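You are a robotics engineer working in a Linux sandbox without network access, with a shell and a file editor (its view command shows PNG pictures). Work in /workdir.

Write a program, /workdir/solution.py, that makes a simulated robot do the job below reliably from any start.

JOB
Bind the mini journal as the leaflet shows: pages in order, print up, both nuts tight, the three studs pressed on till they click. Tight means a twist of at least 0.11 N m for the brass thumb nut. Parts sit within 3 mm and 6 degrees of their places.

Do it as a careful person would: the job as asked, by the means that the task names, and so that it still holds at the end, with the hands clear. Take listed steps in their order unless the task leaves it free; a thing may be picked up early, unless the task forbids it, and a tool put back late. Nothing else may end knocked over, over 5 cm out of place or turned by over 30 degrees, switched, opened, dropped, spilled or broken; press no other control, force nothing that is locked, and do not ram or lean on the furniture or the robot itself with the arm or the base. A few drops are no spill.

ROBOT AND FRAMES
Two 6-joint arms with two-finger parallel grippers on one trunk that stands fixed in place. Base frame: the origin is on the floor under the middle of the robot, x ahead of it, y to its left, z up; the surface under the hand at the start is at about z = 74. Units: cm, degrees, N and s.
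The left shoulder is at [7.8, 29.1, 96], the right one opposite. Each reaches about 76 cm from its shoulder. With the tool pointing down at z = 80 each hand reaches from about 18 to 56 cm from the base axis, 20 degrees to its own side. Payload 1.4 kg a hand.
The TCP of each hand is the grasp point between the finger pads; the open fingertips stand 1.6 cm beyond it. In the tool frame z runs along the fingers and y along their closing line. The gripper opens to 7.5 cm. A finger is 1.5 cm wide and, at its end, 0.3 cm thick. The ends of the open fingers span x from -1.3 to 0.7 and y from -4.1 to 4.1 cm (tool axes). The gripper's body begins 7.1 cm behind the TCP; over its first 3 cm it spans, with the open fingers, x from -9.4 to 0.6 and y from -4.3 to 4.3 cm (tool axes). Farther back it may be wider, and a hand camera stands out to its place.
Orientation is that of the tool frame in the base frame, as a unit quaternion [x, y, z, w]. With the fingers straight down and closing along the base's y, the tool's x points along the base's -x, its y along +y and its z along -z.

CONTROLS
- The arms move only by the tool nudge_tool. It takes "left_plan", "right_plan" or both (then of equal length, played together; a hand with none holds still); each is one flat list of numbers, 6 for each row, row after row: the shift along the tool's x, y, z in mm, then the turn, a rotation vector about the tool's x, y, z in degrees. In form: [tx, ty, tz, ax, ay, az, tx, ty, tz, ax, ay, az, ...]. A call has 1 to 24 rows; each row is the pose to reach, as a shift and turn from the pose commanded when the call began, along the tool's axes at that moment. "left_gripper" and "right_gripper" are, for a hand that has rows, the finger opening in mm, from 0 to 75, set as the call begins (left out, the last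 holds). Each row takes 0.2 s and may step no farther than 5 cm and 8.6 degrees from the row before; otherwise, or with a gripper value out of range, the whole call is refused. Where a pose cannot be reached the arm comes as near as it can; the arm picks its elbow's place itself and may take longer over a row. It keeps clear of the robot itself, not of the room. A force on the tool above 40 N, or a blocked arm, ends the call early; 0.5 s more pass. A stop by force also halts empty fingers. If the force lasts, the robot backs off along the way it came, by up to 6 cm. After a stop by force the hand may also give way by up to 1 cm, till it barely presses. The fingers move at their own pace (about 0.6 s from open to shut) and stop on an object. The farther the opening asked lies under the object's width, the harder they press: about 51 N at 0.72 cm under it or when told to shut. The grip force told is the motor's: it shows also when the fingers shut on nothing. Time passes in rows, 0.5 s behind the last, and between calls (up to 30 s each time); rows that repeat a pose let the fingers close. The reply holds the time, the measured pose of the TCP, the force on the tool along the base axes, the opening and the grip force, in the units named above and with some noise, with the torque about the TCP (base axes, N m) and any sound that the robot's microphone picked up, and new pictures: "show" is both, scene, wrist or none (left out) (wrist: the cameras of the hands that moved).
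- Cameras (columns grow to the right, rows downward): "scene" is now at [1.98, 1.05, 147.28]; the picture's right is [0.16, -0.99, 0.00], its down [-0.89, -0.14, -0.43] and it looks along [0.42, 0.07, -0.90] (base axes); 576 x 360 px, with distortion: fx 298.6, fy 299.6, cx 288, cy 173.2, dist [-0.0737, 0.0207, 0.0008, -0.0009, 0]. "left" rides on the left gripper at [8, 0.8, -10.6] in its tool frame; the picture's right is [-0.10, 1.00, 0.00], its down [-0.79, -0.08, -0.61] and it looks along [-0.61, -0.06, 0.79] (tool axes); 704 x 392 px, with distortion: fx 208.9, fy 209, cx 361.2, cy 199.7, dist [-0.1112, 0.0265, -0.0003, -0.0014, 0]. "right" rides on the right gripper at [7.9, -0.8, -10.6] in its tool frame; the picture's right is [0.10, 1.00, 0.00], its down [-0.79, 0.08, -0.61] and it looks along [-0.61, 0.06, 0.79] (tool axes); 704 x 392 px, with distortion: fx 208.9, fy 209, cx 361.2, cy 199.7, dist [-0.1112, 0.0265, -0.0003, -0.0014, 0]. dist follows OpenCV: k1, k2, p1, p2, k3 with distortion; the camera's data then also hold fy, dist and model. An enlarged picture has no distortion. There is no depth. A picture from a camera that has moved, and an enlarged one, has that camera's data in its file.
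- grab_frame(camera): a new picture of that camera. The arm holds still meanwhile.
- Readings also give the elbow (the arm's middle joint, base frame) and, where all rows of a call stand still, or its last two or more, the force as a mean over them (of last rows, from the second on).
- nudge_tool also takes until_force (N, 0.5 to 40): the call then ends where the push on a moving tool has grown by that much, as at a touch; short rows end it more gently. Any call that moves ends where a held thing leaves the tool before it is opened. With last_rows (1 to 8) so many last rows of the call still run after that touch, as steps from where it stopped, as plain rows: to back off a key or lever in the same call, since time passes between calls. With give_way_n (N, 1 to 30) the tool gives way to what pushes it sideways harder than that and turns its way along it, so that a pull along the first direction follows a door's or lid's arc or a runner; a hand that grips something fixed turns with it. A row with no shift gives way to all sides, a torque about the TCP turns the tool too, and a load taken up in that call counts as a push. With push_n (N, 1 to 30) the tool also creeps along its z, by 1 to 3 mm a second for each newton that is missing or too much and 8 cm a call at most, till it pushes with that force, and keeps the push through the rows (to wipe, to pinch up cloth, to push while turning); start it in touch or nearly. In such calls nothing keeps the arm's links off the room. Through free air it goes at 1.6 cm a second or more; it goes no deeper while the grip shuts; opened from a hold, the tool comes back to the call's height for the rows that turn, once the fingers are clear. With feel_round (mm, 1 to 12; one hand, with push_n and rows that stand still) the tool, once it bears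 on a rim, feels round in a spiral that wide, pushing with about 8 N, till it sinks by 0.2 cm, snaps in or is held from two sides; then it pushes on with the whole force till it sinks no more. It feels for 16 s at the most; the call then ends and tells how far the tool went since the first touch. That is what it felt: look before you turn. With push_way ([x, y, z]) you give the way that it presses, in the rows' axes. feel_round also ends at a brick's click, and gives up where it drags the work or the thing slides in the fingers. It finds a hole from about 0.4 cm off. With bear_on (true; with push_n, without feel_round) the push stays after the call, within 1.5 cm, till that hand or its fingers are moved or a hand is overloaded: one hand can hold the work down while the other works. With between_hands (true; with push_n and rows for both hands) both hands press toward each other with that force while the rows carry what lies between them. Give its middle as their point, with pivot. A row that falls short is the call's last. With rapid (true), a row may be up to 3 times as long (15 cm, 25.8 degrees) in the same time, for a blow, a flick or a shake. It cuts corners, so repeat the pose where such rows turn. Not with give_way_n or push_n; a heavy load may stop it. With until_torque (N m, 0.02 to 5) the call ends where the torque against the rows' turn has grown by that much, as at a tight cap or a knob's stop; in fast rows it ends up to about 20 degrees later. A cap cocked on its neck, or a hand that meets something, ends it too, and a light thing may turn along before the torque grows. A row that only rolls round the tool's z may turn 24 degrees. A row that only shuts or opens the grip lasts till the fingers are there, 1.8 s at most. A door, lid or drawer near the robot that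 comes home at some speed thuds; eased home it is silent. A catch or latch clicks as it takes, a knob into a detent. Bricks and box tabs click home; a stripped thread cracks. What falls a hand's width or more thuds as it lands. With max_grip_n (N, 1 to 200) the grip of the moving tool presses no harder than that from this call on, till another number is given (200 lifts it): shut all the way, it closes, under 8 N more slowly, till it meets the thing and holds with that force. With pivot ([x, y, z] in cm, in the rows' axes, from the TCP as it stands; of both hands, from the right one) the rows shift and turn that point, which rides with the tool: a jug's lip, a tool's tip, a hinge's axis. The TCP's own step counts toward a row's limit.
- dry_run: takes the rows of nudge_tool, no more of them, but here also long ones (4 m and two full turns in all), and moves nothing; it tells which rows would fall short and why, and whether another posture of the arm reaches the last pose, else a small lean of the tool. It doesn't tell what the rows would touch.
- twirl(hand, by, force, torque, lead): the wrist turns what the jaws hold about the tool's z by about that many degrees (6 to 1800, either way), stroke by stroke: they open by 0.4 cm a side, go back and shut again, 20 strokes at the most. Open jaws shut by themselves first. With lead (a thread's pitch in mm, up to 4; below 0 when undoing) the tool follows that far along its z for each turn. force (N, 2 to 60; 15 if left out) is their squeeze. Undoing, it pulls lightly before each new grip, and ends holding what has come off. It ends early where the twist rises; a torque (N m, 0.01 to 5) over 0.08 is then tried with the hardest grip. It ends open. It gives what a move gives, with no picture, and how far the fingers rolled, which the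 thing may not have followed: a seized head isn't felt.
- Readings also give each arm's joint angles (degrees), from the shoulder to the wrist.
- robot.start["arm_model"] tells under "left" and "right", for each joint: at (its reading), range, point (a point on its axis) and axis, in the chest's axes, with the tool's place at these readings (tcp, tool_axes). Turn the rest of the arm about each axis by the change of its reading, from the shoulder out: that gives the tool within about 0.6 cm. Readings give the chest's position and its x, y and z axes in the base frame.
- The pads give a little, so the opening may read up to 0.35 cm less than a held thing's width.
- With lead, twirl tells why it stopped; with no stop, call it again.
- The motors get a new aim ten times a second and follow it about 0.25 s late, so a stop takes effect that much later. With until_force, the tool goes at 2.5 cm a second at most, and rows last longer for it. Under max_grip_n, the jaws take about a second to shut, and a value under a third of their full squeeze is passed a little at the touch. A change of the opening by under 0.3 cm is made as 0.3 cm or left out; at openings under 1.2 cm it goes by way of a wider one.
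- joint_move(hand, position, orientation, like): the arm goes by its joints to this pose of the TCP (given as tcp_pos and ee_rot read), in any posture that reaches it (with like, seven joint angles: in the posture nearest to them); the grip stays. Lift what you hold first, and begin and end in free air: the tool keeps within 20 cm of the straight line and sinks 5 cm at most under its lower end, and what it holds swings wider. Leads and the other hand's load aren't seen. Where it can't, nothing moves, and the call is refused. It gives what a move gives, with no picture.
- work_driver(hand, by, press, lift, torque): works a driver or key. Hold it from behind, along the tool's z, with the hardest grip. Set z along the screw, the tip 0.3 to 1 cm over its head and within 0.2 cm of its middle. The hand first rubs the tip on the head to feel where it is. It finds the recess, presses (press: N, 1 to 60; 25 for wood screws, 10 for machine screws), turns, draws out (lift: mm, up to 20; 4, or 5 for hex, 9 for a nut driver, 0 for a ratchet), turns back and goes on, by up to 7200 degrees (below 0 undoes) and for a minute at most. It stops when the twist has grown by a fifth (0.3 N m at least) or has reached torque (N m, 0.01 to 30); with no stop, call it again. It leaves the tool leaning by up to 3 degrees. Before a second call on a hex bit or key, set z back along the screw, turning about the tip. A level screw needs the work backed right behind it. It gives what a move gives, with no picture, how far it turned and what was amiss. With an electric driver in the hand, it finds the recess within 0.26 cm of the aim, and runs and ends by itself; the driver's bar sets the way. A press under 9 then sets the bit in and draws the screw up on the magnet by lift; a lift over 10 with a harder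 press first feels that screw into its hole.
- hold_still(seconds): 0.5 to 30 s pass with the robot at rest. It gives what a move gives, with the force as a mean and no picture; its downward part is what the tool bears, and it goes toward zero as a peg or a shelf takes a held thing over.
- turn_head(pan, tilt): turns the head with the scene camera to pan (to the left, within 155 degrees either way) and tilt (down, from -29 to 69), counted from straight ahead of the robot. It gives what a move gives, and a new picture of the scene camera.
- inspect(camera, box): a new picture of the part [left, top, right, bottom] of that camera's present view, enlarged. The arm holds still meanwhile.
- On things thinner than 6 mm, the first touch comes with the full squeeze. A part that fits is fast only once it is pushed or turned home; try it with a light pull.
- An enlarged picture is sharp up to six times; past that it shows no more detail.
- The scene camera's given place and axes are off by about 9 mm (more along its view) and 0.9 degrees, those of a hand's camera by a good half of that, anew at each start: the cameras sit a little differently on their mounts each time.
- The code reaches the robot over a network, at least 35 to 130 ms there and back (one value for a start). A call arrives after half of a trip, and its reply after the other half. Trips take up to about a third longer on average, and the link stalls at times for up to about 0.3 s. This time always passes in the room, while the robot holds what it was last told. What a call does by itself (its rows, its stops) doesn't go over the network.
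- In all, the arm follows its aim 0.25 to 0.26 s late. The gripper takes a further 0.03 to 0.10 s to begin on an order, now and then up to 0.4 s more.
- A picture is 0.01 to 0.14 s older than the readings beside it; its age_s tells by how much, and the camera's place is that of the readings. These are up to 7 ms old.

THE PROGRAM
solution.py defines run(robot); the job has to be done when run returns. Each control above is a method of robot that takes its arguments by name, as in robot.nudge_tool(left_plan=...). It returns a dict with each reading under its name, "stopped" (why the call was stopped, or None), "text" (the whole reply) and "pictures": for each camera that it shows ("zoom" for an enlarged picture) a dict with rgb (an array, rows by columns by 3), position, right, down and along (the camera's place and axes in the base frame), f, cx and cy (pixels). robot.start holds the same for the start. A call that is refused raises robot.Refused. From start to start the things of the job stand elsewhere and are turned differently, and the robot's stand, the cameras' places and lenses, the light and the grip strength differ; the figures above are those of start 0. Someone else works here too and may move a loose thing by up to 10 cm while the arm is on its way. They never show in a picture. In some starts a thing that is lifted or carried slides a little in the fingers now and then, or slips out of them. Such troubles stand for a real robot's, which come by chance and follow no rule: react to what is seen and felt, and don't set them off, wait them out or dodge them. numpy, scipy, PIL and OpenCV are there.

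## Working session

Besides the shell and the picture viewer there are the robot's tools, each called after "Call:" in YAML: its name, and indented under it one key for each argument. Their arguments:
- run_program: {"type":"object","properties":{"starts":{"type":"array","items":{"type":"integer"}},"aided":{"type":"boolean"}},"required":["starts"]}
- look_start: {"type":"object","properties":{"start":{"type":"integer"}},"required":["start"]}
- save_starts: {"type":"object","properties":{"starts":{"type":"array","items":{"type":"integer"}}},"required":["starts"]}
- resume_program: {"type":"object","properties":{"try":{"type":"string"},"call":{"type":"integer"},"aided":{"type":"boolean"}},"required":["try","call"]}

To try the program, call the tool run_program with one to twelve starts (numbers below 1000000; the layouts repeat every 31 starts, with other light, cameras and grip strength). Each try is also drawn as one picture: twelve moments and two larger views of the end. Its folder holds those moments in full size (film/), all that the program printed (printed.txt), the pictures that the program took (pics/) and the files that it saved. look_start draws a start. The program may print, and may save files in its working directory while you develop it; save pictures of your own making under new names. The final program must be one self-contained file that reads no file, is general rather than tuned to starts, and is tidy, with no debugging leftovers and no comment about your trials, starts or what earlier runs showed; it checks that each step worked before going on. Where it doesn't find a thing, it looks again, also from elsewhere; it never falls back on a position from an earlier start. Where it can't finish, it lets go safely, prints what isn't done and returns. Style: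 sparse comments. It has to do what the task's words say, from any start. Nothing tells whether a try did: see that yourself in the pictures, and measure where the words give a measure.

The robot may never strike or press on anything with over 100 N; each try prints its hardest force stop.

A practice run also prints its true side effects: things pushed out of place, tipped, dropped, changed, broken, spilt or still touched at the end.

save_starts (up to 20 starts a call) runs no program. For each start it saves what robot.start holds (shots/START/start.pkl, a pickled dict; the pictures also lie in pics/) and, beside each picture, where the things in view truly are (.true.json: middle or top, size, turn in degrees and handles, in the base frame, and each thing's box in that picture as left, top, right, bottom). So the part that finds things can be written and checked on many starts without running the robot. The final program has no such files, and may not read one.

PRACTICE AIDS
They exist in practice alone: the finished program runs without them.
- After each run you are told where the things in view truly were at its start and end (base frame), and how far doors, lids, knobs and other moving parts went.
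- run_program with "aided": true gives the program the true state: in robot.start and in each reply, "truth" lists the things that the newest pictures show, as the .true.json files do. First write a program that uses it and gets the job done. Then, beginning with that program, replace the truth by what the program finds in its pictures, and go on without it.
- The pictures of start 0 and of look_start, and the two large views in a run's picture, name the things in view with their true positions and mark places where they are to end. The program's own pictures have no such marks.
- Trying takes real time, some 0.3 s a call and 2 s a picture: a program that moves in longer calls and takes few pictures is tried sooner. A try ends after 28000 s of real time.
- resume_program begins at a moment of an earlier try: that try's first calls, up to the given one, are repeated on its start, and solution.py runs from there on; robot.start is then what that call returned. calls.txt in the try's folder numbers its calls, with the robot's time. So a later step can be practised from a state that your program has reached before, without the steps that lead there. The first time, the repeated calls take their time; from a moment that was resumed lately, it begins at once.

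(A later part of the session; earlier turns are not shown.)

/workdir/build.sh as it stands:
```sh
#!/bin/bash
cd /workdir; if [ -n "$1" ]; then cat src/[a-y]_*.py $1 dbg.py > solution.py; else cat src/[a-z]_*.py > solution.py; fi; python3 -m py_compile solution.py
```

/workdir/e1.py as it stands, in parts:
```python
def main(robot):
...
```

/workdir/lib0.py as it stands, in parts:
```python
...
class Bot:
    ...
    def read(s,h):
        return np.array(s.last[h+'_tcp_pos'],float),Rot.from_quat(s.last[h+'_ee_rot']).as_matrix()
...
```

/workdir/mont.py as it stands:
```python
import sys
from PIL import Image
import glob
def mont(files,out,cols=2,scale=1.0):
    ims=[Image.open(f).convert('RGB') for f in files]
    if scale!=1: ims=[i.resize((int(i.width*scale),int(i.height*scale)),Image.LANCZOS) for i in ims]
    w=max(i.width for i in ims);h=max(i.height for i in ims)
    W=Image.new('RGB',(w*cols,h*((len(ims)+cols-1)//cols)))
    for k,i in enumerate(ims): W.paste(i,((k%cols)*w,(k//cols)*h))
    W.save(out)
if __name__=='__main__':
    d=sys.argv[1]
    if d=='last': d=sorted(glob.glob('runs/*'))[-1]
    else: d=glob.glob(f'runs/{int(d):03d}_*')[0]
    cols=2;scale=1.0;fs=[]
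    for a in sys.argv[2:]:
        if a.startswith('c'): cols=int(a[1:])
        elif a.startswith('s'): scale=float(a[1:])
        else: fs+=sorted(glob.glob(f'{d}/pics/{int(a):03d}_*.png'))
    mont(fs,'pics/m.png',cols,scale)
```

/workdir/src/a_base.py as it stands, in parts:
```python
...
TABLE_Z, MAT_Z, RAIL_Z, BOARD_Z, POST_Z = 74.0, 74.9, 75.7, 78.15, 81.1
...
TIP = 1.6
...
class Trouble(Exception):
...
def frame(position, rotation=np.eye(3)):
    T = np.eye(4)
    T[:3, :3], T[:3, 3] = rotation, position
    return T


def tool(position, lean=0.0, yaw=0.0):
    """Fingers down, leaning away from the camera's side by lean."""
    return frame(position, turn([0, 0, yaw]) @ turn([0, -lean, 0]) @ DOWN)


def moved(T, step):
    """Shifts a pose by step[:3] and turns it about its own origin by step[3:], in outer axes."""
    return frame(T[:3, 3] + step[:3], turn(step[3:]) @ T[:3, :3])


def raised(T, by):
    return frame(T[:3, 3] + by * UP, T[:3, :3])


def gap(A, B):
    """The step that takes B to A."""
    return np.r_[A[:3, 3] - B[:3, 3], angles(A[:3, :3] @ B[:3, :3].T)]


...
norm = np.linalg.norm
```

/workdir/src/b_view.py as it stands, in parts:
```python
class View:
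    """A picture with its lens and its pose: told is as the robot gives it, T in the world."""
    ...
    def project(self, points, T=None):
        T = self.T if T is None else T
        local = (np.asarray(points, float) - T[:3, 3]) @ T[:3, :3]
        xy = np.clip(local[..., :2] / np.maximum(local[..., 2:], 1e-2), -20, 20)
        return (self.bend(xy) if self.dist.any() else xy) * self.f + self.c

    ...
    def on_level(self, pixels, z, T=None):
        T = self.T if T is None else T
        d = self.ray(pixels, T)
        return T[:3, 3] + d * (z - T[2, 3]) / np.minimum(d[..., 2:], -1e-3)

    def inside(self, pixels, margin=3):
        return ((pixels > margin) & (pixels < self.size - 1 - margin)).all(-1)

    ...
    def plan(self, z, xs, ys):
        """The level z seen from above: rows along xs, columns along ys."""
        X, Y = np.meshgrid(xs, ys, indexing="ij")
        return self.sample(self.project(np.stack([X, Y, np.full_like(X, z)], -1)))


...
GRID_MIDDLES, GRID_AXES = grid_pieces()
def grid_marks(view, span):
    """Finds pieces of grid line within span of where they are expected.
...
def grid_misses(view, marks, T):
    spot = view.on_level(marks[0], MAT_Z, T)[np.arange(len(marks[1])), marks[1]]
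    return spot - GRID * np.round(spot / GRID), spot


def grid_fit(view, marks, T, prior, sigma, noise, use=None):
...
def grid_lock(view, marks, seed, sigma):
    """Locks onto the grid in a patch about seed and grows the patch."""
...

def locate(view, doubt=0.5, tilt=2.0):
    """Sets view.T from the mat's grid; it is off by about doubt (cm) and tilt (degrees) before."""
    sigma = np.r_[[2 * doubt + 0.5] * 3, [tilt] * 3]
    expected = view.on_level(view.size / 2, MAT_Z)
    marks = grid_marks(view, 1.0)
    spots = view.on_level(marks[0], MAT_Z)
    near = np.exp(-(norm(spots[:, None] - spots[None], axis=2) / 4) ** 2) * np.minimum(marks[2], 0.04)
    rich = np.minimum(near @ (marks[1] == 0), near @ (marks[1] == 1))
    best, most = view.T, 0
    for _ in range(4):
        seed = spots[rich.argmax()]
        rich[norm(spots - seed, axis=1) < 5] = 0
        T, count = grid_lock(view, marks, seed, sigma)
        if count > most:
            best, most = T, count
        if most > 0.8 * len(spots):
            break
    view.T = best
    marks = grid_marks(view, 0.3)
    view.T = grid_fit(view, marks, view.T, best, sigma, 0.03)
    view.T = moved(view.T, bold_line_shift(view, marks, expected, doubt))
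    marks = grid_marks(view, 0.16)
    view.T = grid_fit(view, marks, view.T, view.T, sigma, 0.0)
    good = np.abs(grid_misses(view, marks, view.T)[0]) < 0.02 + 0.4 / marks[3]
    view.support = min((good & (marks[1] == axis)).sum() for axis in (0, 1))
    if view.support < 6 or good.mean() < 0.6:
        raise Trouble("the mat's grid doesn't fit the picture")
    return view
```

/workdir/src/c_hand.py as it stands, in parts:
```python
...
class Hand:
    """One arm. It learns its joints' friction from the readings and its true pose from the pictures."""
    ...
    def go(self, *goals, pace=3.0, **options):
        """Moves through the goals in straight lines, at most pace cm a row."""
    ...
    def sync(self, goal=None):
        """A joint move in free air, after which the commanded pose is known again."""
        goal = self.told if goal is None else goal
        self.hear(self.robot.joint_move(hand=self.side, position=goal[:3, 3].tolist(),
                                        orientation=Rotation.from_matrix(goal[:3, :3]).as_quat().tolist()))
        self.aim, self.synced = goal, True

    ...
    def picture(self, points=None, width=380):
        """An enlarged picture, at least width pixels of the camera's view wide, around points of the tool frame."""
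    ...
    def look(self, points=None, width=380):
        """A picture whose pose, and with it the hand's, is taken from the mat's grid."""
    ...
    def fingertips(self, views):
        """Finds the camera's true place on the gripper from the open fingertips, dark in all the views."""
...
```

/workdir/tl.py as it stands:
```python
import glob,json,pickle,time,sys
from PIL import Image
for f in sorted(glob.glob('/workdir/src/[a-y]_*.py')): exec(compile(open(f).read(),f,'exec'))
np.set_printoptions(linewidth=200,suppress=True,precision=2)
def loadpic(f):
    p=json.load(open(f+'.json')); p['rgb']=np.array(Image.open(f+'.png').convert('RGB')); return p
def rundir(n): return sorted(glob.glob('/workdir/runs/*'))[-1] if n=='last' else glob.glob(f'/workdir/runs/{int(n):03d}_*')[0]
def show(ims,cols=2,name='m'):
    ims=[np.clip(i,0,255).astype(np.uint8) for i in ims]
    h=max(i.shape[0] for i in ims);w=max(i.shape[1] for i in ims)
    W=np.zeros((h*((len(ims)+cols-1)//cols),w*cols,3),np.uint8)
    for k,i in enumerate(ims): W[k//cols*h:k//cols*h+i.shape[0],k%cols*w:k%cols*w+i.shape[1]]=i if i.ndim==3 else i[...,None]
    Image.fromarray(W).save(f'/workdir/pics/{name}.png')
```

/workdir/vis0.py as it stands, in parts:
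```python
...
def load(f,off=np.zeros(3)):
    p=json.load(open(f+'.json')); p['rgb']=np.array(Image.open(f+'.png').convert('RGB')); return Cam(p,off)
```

View /workdir/pics/m.png

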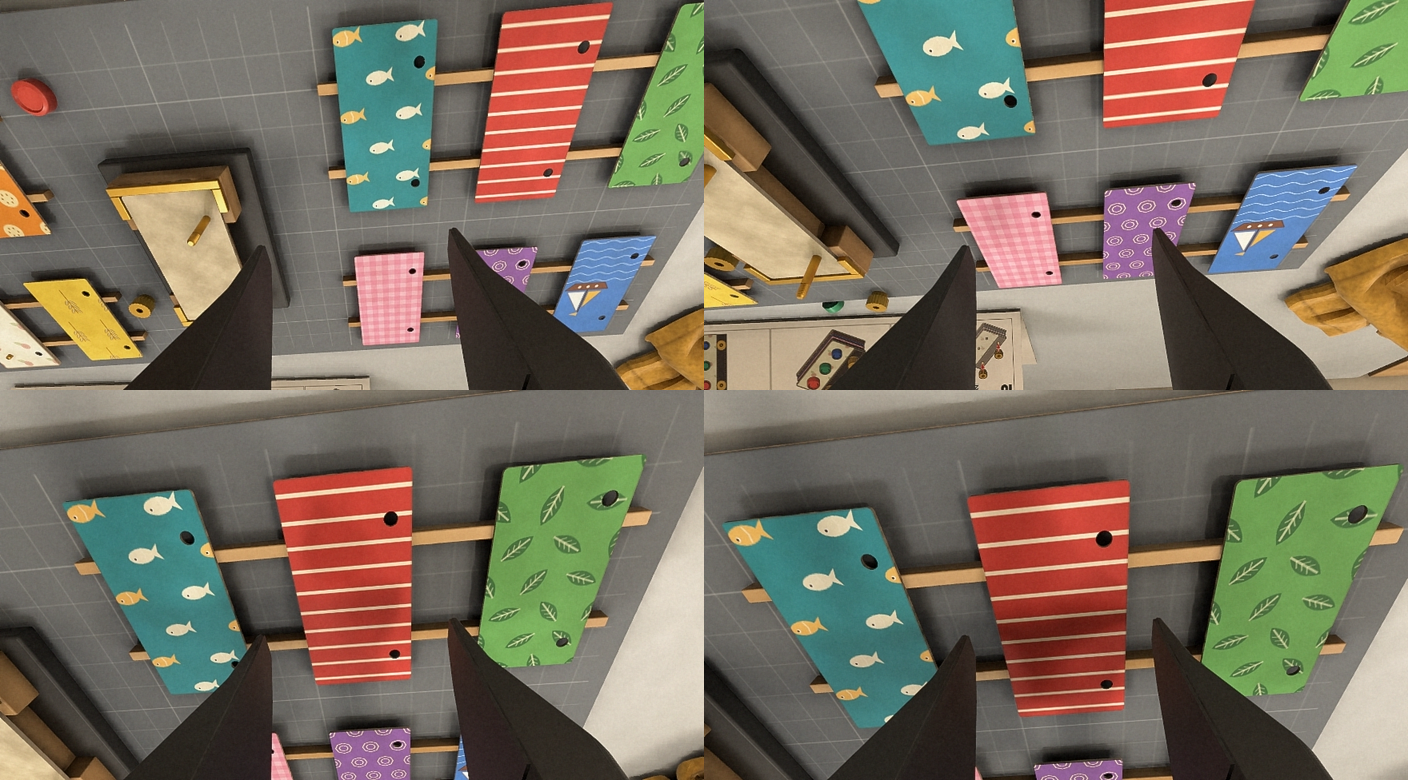

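```bash
cd /workdir; cat > t9.py <<'E'
from tl import *
d=rundir(13)
ims=[]
for n in (23,25):
    v=View(loadpic(f'{d}/pics/{n:03d}_zoom'))
    v.T=frame(-np.array([42.5,8.5,0]))@v.told
    v.T=moved(v.T,np.array([0,0,0.2,0.25,-0.75,1.7]))
    try: locate(v,0.6,2)
    except Trouble as e: print(e)
    m=grid_marks(v,0.16)
    miss=grid_misses(v,m,v.T)[0]
    good=np.abs(miss)<0.02+0.4/m[3]
    print(n,len(miss),good.mean(),[(good&(m[1]==a)).sum() for a in (0,1)],gap(v.T,frame(-np.array([42.5,8.5,0]))@v.told))
    im=v.rgb.copy()*1.5
    for p,g,a in zip(m[0],good,m[1]): cv2.circle(im,tuple(int(x) for x in p),4,((0,255,0) if a else (0,255,255)) if g else (255,0,255),1)
    for p in v.project(GRID_MIDDLES):
        if v.inside(p): cv2.circle(im,tuple(int(x) for x in p),1,(255,255,255),-1)
    ims.append(im)
show(ims)
E
python3 t9.py
```

```text
23 75 0.9866666666666667 [np.int64(31), np.int64(43)] [-0.13 -0.34 -0.24  0.84 -0.75  1.67]
25 49 1.0 [np.int64(24), np.int64(25)] [-0.1  -0.33 -0.24  0.78 -0.82  1.69]
```

View /workdir/pics/m.png

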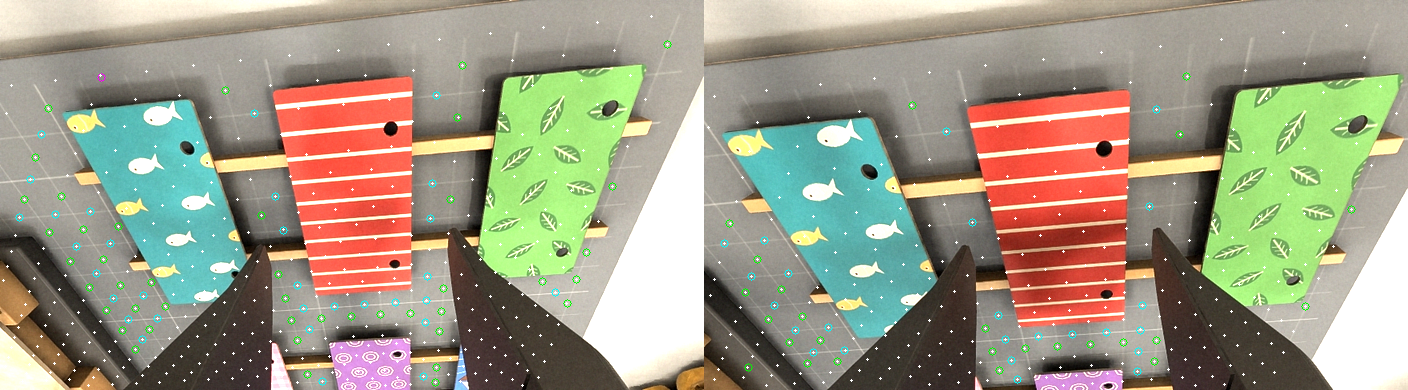

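```bash
cd /workdir; cat >> tl.py <<'E'
class Done(BaseException): pass
class Replay:
    class Refused(Exception): pass
    def __init__(self,n,stop=None):
        d=rundir(n); self.d=d; self.log=pickle.load(open(d+'/log.pkl','rb')); self.i=0; self.stop=stop
        self.files=sorted(glob.glob(d+'/pics/*.png'),key=lambda f:(int(f.split('/')[-1].split('_')[0]),f))
        self.at={}; k=0
        for i,(name,_,r) in enumerate(self.log):
            n=len(r.get('pictures',{})); self.at[i]={f.split('_')[-1][:-4]:f for f in self.files[k:k+n]}; k+=n
        self.start=self.reply(0)
    def reply(self,i):
        r=dict(self.log[i][2])
        if 'pictures' in r: r['pictures']={c:dict(p,rgb=np.array(Image.open(self.at[i][c]).convert('RGB'))) for c,p in r['pictures'].items()}
        return r
    def say(self,*a): print(f'[{self.i}]',*[round(float(x),2) if isinstance(x,(float,np.floating)) else x for x in a])
    def truth(self,name):
        for _,_,r in self.log[self.i::-1]:
            t=r.get('truth'); t=t['things'] if isinstance(t,dict) else t or []
            t=[x for x in t if name in x['name']]
            if t: return [(x['centre'],x['yaw'],x['tilt']) for x in t]
    def __getattr__(self,name):
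        def call(**k):
            self.i+=1
            if self.i>=len(self.log) or (self.stop and self.i>self.stop): raise Done('end')
            if self.log[self.i][0]!=name: raise Done(f'diverged at {self.i}: {name} vs {self.log[self.i][0]}')
            return self.reply(self.i)
        return call
E
cat > t9.py <<'E'
from tl import *
exec(open('e1.py').read())
r=Replay(13); say=r.say
old=bold_line_shift
def bold_line_shift(view,marks,expected,doubt):
    s=old(view,marks,expected,doubt); print('bold',s[:2],(expected-view.on_level(view.size/2,MAT_Z))[:2],doubt,len(marks[0])); return s
import tl; tl.bold_line_shift=bold_line_shift
try: main(r)
except (Done,Trouble) as e: print(e)
E
python3 t9.py
```

```text
[5] mount [ 0.02 -0.07  0.29]
bold [0. 0.] [-0.43 -0.17] 1.6 185
[7] look [-0.13 -0.07 -0.08 -0.14  0.25 -0.2 ] [ 0.05 -0.08  0.13  0.83 -1.29  1.48] 88 [ 0.05 -0.08  0.11  0.78 -1.24  1.43]
bold [0. 0.] [0.17 0.09] 0.6 89
[9] look [ 0.22 -0.07  0.18 -0.2  -0.28 -0.13] [-0.15 -0.06  0.   -0.25  0.25  0.06] 46 [-0.07 -0.07  0.25  0.25 -0.75  1.72]
[13] mount [ 0.06 -0.34  0.21]
bold [0. 0.] [0.42 0.53] 1.6 231
[15] look [-0.1   0.05 -0.13 -0.2   0.1   0.1 ] [ 0.05 -0.46  0.02 -0.43  1.83  0.58] 108 [ 0.06 -0.44  0.01 -0.44  1.94  0.61]
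bold [0. 0.] [ 0.3  -0.09] 0.6 112
[17] look [ 0.1   0.06  0.04 -0.07 -0.02  0.06] [-0.17 -0.01 -0.06  0.22  0.49  0.34] 54 [-0.19 -0.41 -0.22 -0.5   2.45  1.18]
bold [0. 0.] [-0.03 -0.11] 0.6 67
bold [0. 0.] [ 0.59 -0.  ] 0.3 4
the mat's grid doesn't fit the picture
```

```bash
cd /workdir; python3 - <<'E'
s=open('src/b_view.py').read()
i=s.index('def locate(')
s=s[:i]+'''def grid_guess(view, sigma):
    """The best of a few locks that start where the grid shows richest."""
    marks = grid_marks(view, 1.0)
    spots = view.on_level(marks[0], MAT_Z)
    near = np.exp(-(norm(spots[:, None] - spots[None], axis=2) / 4) ** 2) * np.minimum(marks[2], 0.04)
    rich = np.minimum(near @ (marks[1] == 0), near @ (marks[1] == 1))
    best, most = view.T, 0
    for _ in range(4):
        seed = spots[rich.argmax()]
        rich[norm(spots - seed, axis=1) < 5] = 0
        T, count = grid_lock(view, marks, seed, sigma)
        if count > most:
            best, most = T, count
        if most > 0.8 * len(spots):
            break
    return best


def locate(view, doubt=0.5, tilt=2.0):
    """Sets view.T from the mat's grid; it is off by about doubt (cm) and tilt (degrees) before."""
    prior, sigma = view.T, np.r_[[doubt] * 3, [tilt] * 3]
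    expected = view.on_level(view.size / 2, MAT_Z)
    found = []
    for search in (False, True):
        view.T = prior
        try:
            if search:
                view.T = grid_guess(view, sigma + [0.5, 0.5, 0.5, 0, 0, 0])
            for span, noise in ((0.45, 0.1), (0.25, 0.03)):
                marks = grid_marks(view, span)
                view.T = grid_fit(view, marks, view.T, view.T if search else prior, sigma, noise)
            if search:
                view.T = moved(view.T, bold_line_shift(view, marks, expected, doubt))
            marks = grid_marks(view, 0.16)
        except Trouble:
            continue
        view.T = grid_fit(view, marks, view.T, prior, sigma, 0.0)
        good = np.abs(grid_misses(view, marks, view.T)[0]) < 0.015 + 0.4 / marks[3]
        support = min((good & (marks[1] == axis)).sum() for axis in (0, 1))
        strain = norm(gap(view.T, prior) / sigma)
        if support >= 5 and good.mean() > 0.7 and strain < 7:
            found.append((good.sum() - strain ** 2, support, view.T))
            if doubt < 1 and support >= 12 and good.mean() > 0.9 and strain < 2:
                break
    if not found:
        view.T = prior
        raise Trouble("the mat's grid doesn't fit the picture")
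    _, view.support, view.T = max(found, key=lambda f: f[0])
    return view
'''
open('src/b_view.py','w').write(s)
E
cat > t9.py <<'E'
from tl import *
exec(open('e1.py').read())
r=Replay(13); say=r.say
t=time.time()
try: main(r)
except (Done,Trouble) as e: print(e)
print(time.time()-t)
E
python3 t9.py; ./build.sh e1.py
```

```text
[5] mount [ 0.02 -0.07  0.29]
[7] look [-0.13 -0.07 -0.08 -0.14  0.25 -0.2 ] [ 0.05 -0.08  0.13  0.83 -1.29  1.48] 88 [ 0.05 -0.08  0.11  0.78 -1.24  1.43]
[9] look [ 0.22 -0.07  0.18 -0.2  -0.28 -0.13] [-0.15 -0.07  0.   -0.25  0.25  0.06] 46 [-0.07 -0.07  0.25  0.25 -0.75  1.72]
[13] mount [ 0.06 -0.34  0.21]
[15] look [-0.1   0.05 -0.13 -0.2   0.1   0.1 ] [ 0.05 -0.46  0.02 -0.43  1.82  0.58] 107 [ 0.06 -0.45  0.01 -0.44  1.93  0.61]
[17] look [ 0.09  0.06  0.04 -0.06 -0.03  0.06] [-0.17 -0.01 -0.06  0.22  0.5   0.34] 54 [-0.19 -0.41 -0.22 -0.5   2.45  1.18]
[22] down 78.5 [ 0.03 -0.02 -0.02  0.18 -0.05  0.22] [0.9, -0.3, 0.6]
end
2.347517728805542
```

Call:
run_program:
  starts: [1]
  aided: true

```text
start 1: the program ran to its end; ended at 57 s after 67 calls; force stops 0; side effects: jn red is still touched; picture: runs/014_start1/film.png
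truly, at the start (base frame, cm): red page middle [35.0, 31.5, 75.8], turned -90.0 degrees; yellow page middle [50.0, -5.4, 75.8], turned -90.0 degrees; blue page middle [50.0, 40.5, 75.8], turned -90.0 degrees; brown page middle [35.0, -14.5, 75.8], turned -90.0 degrees; pink page middle [50.0, 22.5, 75.8], turned -90.0 degrees; green page middle [35.0, 40.6, 75.8], turned -90.0 degrees; orange page middle [35.0, -5.5, 75.8], turned -90.0 degrees; purple page middle [50.0, 31.6, 75.8], turned -90.0 degrees; teal page middle [35.0, 22.5, 75.8], turned -90.0 degrees; rose-printed cover middle [50.0, -14.5, 76.0], turned -90.0 degrees; dark spine strip middle [50.0, -23.0, 75.8], turned -90.0 degrees; red cover stud middle [31.5, 1.6, 75.3], turned -139.0 degrees; blue cover stud middle [26.6, -17.6, 74.4], turned 2.0 degrees; brass thumb nut middle [48.4, 0.4, 75.6], turned 74.0 degrees; brass thumb nut middle [56.7, 7.8, 75.6], turned 33.0 degrees; journal back board middle [42.5, 8.5, 79.5], turned -90.0 degrees
truly, at the end (base frame, cm): red page middle [42.4, 8.4, 81.8], turned -90.0 degrees; yellow page middle [50.0, -5.4, 75.8], turned -90.0 degrees; blue page middle [50.0, 40.5, 75.8], turned -90.0 degrees; brown page middle [35.0, -14.4, 75.8], turned -90.0 degrees; pink page middle [50.0, 22.5, 75.8], turned -90.0 degrees; green page middle [35.0, 40.6, 75.8], turned -90.0 degrees; orange page middle [35.0, -5.5, 75.8], turned -90.0 degrees; purple page middle [50.0, 31.6, 75.8], turned -90.0 degrees; teal page middle [35.0, 22.5, 75.8], turned -90.0 degrees; rose-printed cover middle [50.0, -14.5, 76.0], turned -90.0 degrees; dark spine strip middle [50.0, -23.0, 75.8], turned -90.0 degrees; red cover stud middle [31.5, 1.6, 75.3], turned -139.0 degrees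; green cover stud middle [58.0, 2.3, 74.8], turned -87.0 degrees; blue cover stud middle [26.6, -17.6, 74.4], turned 2.0 degrees; brass thumb nut middle [48.4, 0.4, 75.6], turned 74.0 degrees; brass thumb nut middle [56.7, 7.8, 75.6], turned 33.0 degrees
```

```bash
cd /workdir; d=$(ls -d runs/* | tail -1); tail -n +7 $d/dbg.txt | cut -c1-600; ls $d/pics | grep png | tr '\n' ' '
```

```text
[22 25.2] down 78.5 [-0.02 -0.05 -0.08 -0.21 -0.02  0.08] [-0.5, 0.9, 1.1]
[24 26.6] down 77.1 [-0.03 -0.05 -0.09 -0.23  0.12 -0.01] [0.1, 0.5, 0.8]
[26 27.7] down 76.9 [-0.03 -0.07 -0.05 -0.22  0.08  0.19] [0.6, 0.2, 1.1]
[28 28.9] down 76.7 [-0.05 -0.05 -0.05 -0.13  0.13 -0.03] [-0.1, -0.6, 2.8]
[30 30.0] down 76.5 [-0.05 -0.05  0.15 -0.1   0.16 -0.04] [-0.1, 0.1, 3.0]
[32 31.1] down 76.3 [-0.05 -0.05  0.35 -0.1   0.16 -0.04] [-0.8, -1.5, 4.7]
[34 32.2] down 76.1 [-0.05 -0.03  0.56 -0.08  0.24 -0.04] [-1.0, -1.5, 6.5]
[38 35.1] True
[39 35.1] [ 0.1   0.01  0.01  0.12 -0.2   0.08]
[40 37.3] 5.55 time_s: 37.3
left_tcp_pos: [34.97, 31.59, 76.8]
left_ee_rot: [0.011, 1.0, -0.007, -0.005]
left_contact_force: [-0.2, 0.0, -1.0]
left_mean force: [-0.56, -0.29, 0.11]
left_moment: [-0.02, 0.02, -0.02]
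left_grip_width: 5.55
left_finger_force: 8.5
left_joint angles: [-2.9, 31.4, 0.0, 117.0, 32.2, 89.3, -4.2]
left_elbow: [21.69, 30.8, 118.49]
right_tcp_pos: [27.58, -36.33, 99.77]
right_ee_rot: [0.008, 1.0, -0.013, 0.014]
right_contact_force: [-1.0, 0.3, -1.0]
right_mean force: [-0.7, 0.62, -0.38]
right_moment: [0.02, 0.01, -0.02]
right_grip_width: 7.5
right_finger_force: 0.0
right_joint angles: [-13.1, -2.7, 0.0, 103.0, 77.8, 91.1, -12.3]
right_elbow: [6.72, -30.2, 122.4]
left joints allow a turn about the tool's z of: [120.0, -130.0]
chest position: [0.01, 0.0, 96.01]
chest axes: [[1.0, 0.0, 0.0], [0.0, 1.0, 0.0], [0.0, 0.0, 1.0]]
head pan, tilt: [16.3, 62.6]
[43 38.8] [([34.9, 31.6, 82.7], -90.0, 0)]
[57 51.1] False
[58 51.1] [-0.07 -0.13 -0.15 -0.61  0.44 -0.39]
[65 57.0] True
[66 57.0] [ 0.01 -0.02 -0.01 -0.39 -0.35 -0.11]
[66 57.0] True
[67 57.0] [ 0.01 -0.02 -0.02 -0.39 -0.36 -0.11]
[67 57.0] [([42.4, 8.4, 81.8], -90.0, 0)]
[67 57.0] [[-0.25 -0.94 -0.63 -0.72 -0.36 -0.37]
 [ 0.3   0.92  0.44  0.5   0.41  0.48]]
000_left.png 000_right.png 000_scene.png 003_zoom.png 005_zoom.png 008_zoom.png 010_zoom.png 012_zoom.png 015_zoom.png 017_zoom.png 020_zoom.png 024_zoom.png 026_zoom.png 028_zoom.png 030_zoom.png 033_zoom.png 035_zoom.png 037_zoom.png 039_zoom.png 041_zoom.png 045_zoom.png 047_zoom.png 049_zoom.png 052_zoom.png 066_zoom.png 075_zoom.png 076_zoom.png 
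```

```bash
cd /workdir
python3 mont.py 14 39 47 49 76
```

```text
(no output)
```

View /workdir/pics/m.png

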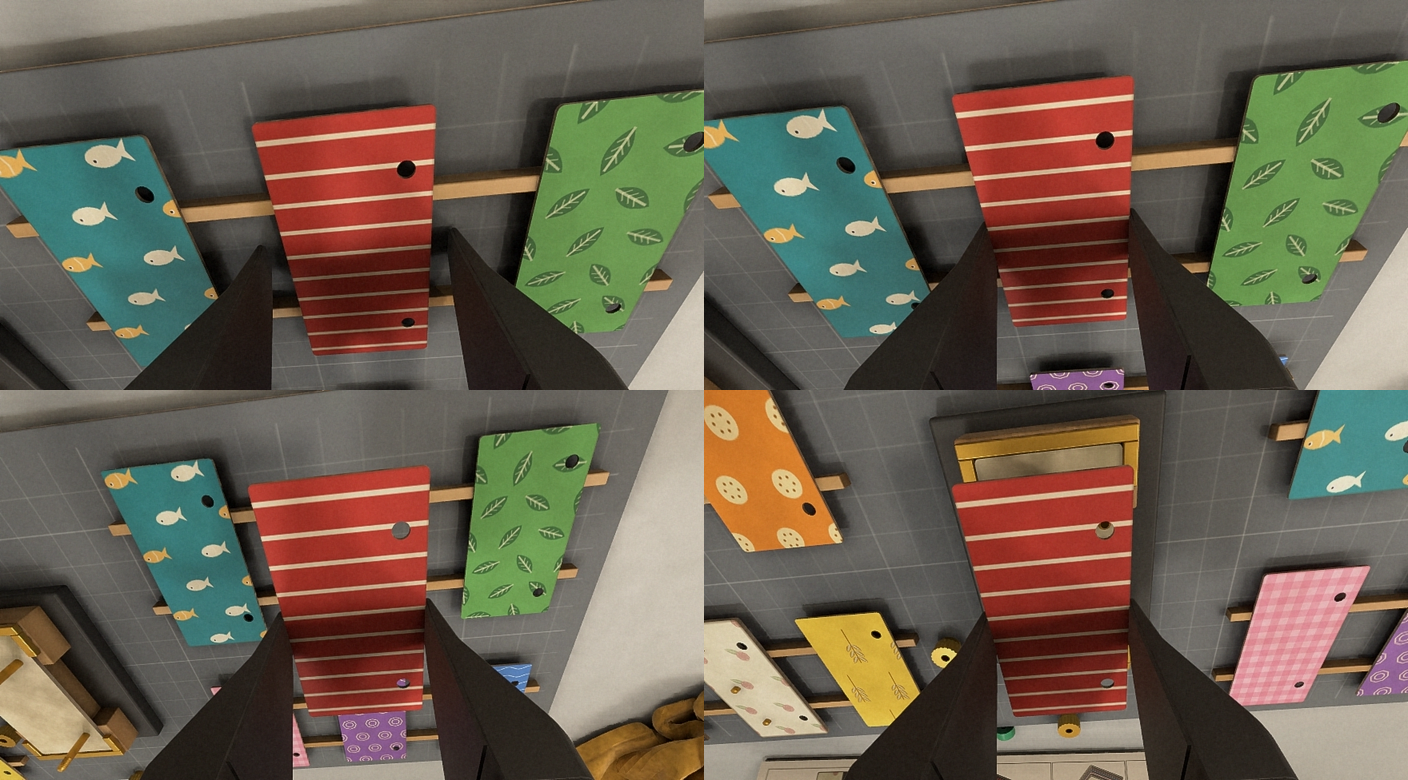

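```bash
cd /workdir; python3 - <<'E'
from tl import *
d=rundir(14)
a=np.array(Image.open(d+'/pics/049_zoom.png').convert('RGB'));b=np.array(Image.open(d+'/pics/076_zoom.png').convert('RGB'));c=np.array(Image.open(d+'/pics/047_zoom.png').convert('RGB'))
def z(i,x,y,w=60,h=45): return cv2.resize(i[y-h:y+h,x-w:x+w],None,fx=4,fy=4,interpolation=cv2.INTER_CUBIC)
show([z(a,400,115),z(b,400,115),z(c,400,115),z(a,390,290),z(b,390,290),z(c,150,140)],3)
E
```

```text
(no output)
```

View /workdir/pics/m.png

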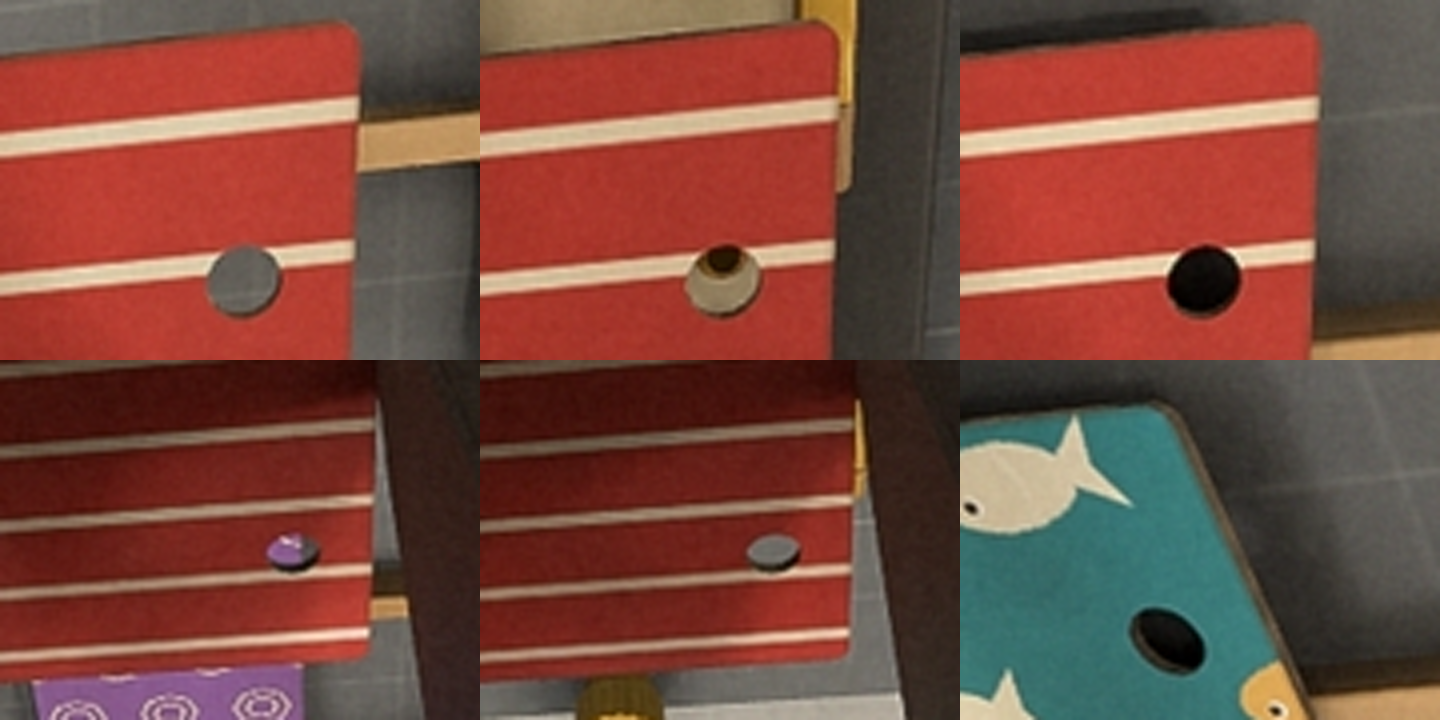

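```bash
cd /workdir; cat > t10.py <<'E'
from tl import *
import collections
tab=collections.defaultdict(list); sizes=collections.defaultdict(set)
for f in sorted(glob.glob('shots/*/start.pkl'),key=lambda f:int(f.split('/')[1])):
    s=pickle.load(open(f,'rb')); n=int(f.split('/')[1])
    tj=json.load(open(glob.glob(f'shots/{n}/pics/*scene.true.json')[0])); tj=tj['things'] if isinstance(tj,dict) else tj
    t={x['name']:x for x in tj}
    if 'journal back board' in t: o=np.array(t['journal back board']['centre']); o[2]=0
    else: continue
    v=View(s['pictures']['scene']); v.T=frame(-o)@v.told
    try: locate(v,1.2,1.5)
    except Trouble as e: print(n,e); continue
    for k,x in t.items():
        if 'page' in k or 'strip' in k or 'printed' in k:
            sizes[k].add(tuple(x['size']))
            w,l=x['size'][:2]; c=np.array(x['centre'])-o
            p=v.plan(75.9,c[0]+np.linspace(-.42,.42,20)*l,c[1]+np.linspace(-.3,.3,10)*w).reshape(-1,3)
            if 'strip' not in k and (p.max(1)<v.grey.max()*.7).mean()>.1: continue
            tab[k].append(np.log((np.median(p,0)+3)/(v.grey+3)))
    if n<12: print(n,v.grey,v.support,gap(v.T,frame(-o)@v.told))
for k,a in tab.items():
    a=np.array(a); print(k,sizes[k],len(a),np.median(a,0),np.exp(np.median(a,0)),np.percentile(np.abs(a-np.median(a,0)),80,0))
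E
python3 t10.py
```

```text
1 the mat's grid doesn't fit the picture
3 the mat's grid doesn't fit the picture
6 the mat's grid doesn't fit the picture
8 the mat's grid doesn't fit the picture
12 the mat's grid doesn't fit the picture
14 the mat's grid doesn't fit the picture
15 the mat's grid doesn't fit the picture
17 the mat's grid doesn't fit the picture
24 the mat's grid doesn't fit the picture
26 the mat's grid doesn't fit the picture
32 the mat's grid doesn't fit the picture
34 the mat's grid doesn't fit the picture
37 the mat's grid doesn't fit the picture
45 the mat's grid doesn't fit the picture
46 the mat's grid doesn't fit the picture
48 the mat's grid doesn't fit the picture
55 the mat's grid doesn't fit the picture
57 the mat's grid doesn't fit the picture
63 the mat's grid doesn't fit the picture
68 the mat's grid doesn't fit the picture
70 the mat's grid doesn't fit the picture
76 the mat's grid doesn't fit the picture
77 the mat's grid doesn't fit the picture
79 the mat's grid doesn't fit the picture
86 the mat's grid doesn't fit the picture
88 the mat's grid doesn't fit the picture
94 the mat's grid doesn't fit the picture
```

```bash
cd /workdir; cat > e2.py <<'E'


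def main(robot):
    L, R = Hand(robot, "left"), Hand(robot, "right")
    t = [x for x in robot.start["truth"] if x["name"] == "teal page"][0]["centre"]
    o = np.array([t[0] + 7.5, t[1] - 14, 0])
    for h, s in ((L, 1), (R, -1)):
        h.world = frame(-o)
        h.sync(tool([28, 36 * s, 100]))
    v = View(robot.turn_head(pan=0, tilt=58)["pictures"]["scene"])
    v.T = frame(-o) @ v.told
    for y in (27, 0, -29):
        uv = v.project([[x, y + d, 75] for x in (-19, 21) for d in (-16, 16)])
        robot.inspect(camera="scene", box=[int(a) for a in (*uv.min(0), *uv.max(0))])
    for h, s in ((L, 1), (R, -1)):
        tips = [[0.6, y, TIP] for y in (-4.8, 4.8)]
        views = [h.picture(tips, 100)]
        h.go(tool([-10, 14 * s, 92], 15))
        views.append(h.picture(tips, 100))
        h.fingertips(views)
        h.go(tool([-6, 12 * s, 88]))
        h.look()
        for goal in ((tool([-7.5, 23, 82]), tool([5, 23, 82], 10), tool([0, 0, 84], 10)) if s > 0 else (tool([-7.5, -20, 82]), tool([5, -23, 81], 10), tool([5, -31.5, 80], 10), tool([5, -31.5, 78], 10), tool([-3, 0, 84], 30))):
            h.go(raised(goal, 3), goal)
            v = h.look()
            say("look", v.support, v.grey)
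        h.go(h.world @ tool([28, 36 * s, 100]))
E
./build.sh e2.py
```

```text
(no output)
```

Call:
run_program:
  starts: [17]
  aided: true

```text
start 17: the program ran to its end; ended at 39 s after 34 calls; force stops 0; side effects: none; picture: runs/015_start17/film.png
truly, at the start (base frame, cm): red page middle [35.0, 31.5, 75.8], turned -90.0 degrees; yellow page middle [50.0, -5.4, 75.8], turned -90.0 degrees; blue page middle [50.0, 40.5, 75.8], turned -90.0 degrees; brown page middle [35.0, -14.5, 75.8], turned -90.0 degrees; pink page middle [50.0, 22.5, 75.8], turned -90.0 degrees; green page middle [35.0, 40.6, 75.8], turned -90.0 degrees; orange page middle [35.0, -5.5, 75.8], turned -90.0 degrees; purple page middle [50.0, 31.6, 75.8], turned -90.0 degrees; teal page middle [35.0, 22.5, 75.8], turned -90.0 degrees; rose-printed cover middle [50.0, -14.5, 76.0], turned -90.0 degrees; dark spine strip middle [50.0, -23.0, 75.8], turned -90.0 degrees; red cover stud middle [30.1, 14.9, 75.3], turned 119.0 degrees; green cover stud middle [32.9, 3.7, 75.3], turned -95.0 degrees; brass thumb nut middle [58.7, 1.0, 74.8], turned -92.0 degrees; brass thumb nut middle [54.7, 7.5, 75.6], turned -84.0 degrees; journal back board middle [42.5, 8.5, 79.5], turned -90.0 degrees
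truly, at the end (base frame, cm): red page middle [35.0, 31.5, 75.8], turned -90.0 degrees; yellow page middle [50.0, -5.4, 75.8], turned -90.0 degrees; blue page middle [50.0, 40.5, 75.8], turned -90.0 degrees; brown page middle [35.0, -14.5, 75.8], turned -90.0 degrees; pink page middle [50.0, 22.5, 75.8], turned -90.0 degrees; green page middle [35.0, 40.6, 75.8], turned -90.0 degrees; orange page middle [35.0, -5.5, 75.8], turned -90.0 degrees; purple page middle [50.0, 31.6, 75.8], turned -90.0 degrees; teal page middle [35.0, 22.5, 75.8], turned -90.0 degrees; rose-printed cover middle [50.0, -14.5, 76.0], turned -90.0 degrees; dark spine strip middle [50.0, -23.0, 75.8], turned -90.0 degrees; red cover stud middle [30.1, 14.9, 75.3], turned 119.0 degrees; green cover stud middle [32.9, 3.7, 75.3], turned -95.0 degrees; blue cover stud middle [58.2, -15.0, 74.8], turned -23.0 degrees; brass thumb nut middle [58.7, 1.0, 74.8], turned -92.0 degrees; brass thumb nut middle [54.7, 7.5, 75.6], turned -84.0 degrees
```

```bash
cd /workdir; d=$(ls -d runs/* | tail -1); cat $d/dbg.txt | cut -c1-300; ls $d/pics | grep png | tr '\n' ' '
```

```text
[13 10.1] look 33 [107.68 100.32  95.64]
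[15 12.3] look 43 [110.   102.9   98.24]
[17 15.3] look 55 [111.84 104.48 100.46]
[25 25.8] look 57 [108.27 102.58  99.52]
[27 28.0] look 50 [118.11 111.2  107.25]
[29 29.8] look 32 [91.52 86.28 82.31]
[31 31.2] look 24 [96.56 90.27 85.44]
[33 34.8] look 59 [111.58 105.7  103.  ]
000_left.png 000_right.png 000_scene.png 003_scene.png 004_zoom.png 005_zoom.png 006_zoom.png 007_zoom.png 009_zoom.png 011_zoom.png 014_zoom.png 016_zoom.png 019_zoom.png 021_zoom.png 024_zoom.png 026_zoom.png 028_zoom.png 031_zoom.png 033_zoom.png 035_zoom.png 038_zoom.png 
```

```bash
cd /workdir; python3 mont.py 15 3 4 5 6; cp pics/m.png pics/m2.png; python3 mont.py 15 19 21 31 33 35 38
```

```text
(no output)
```

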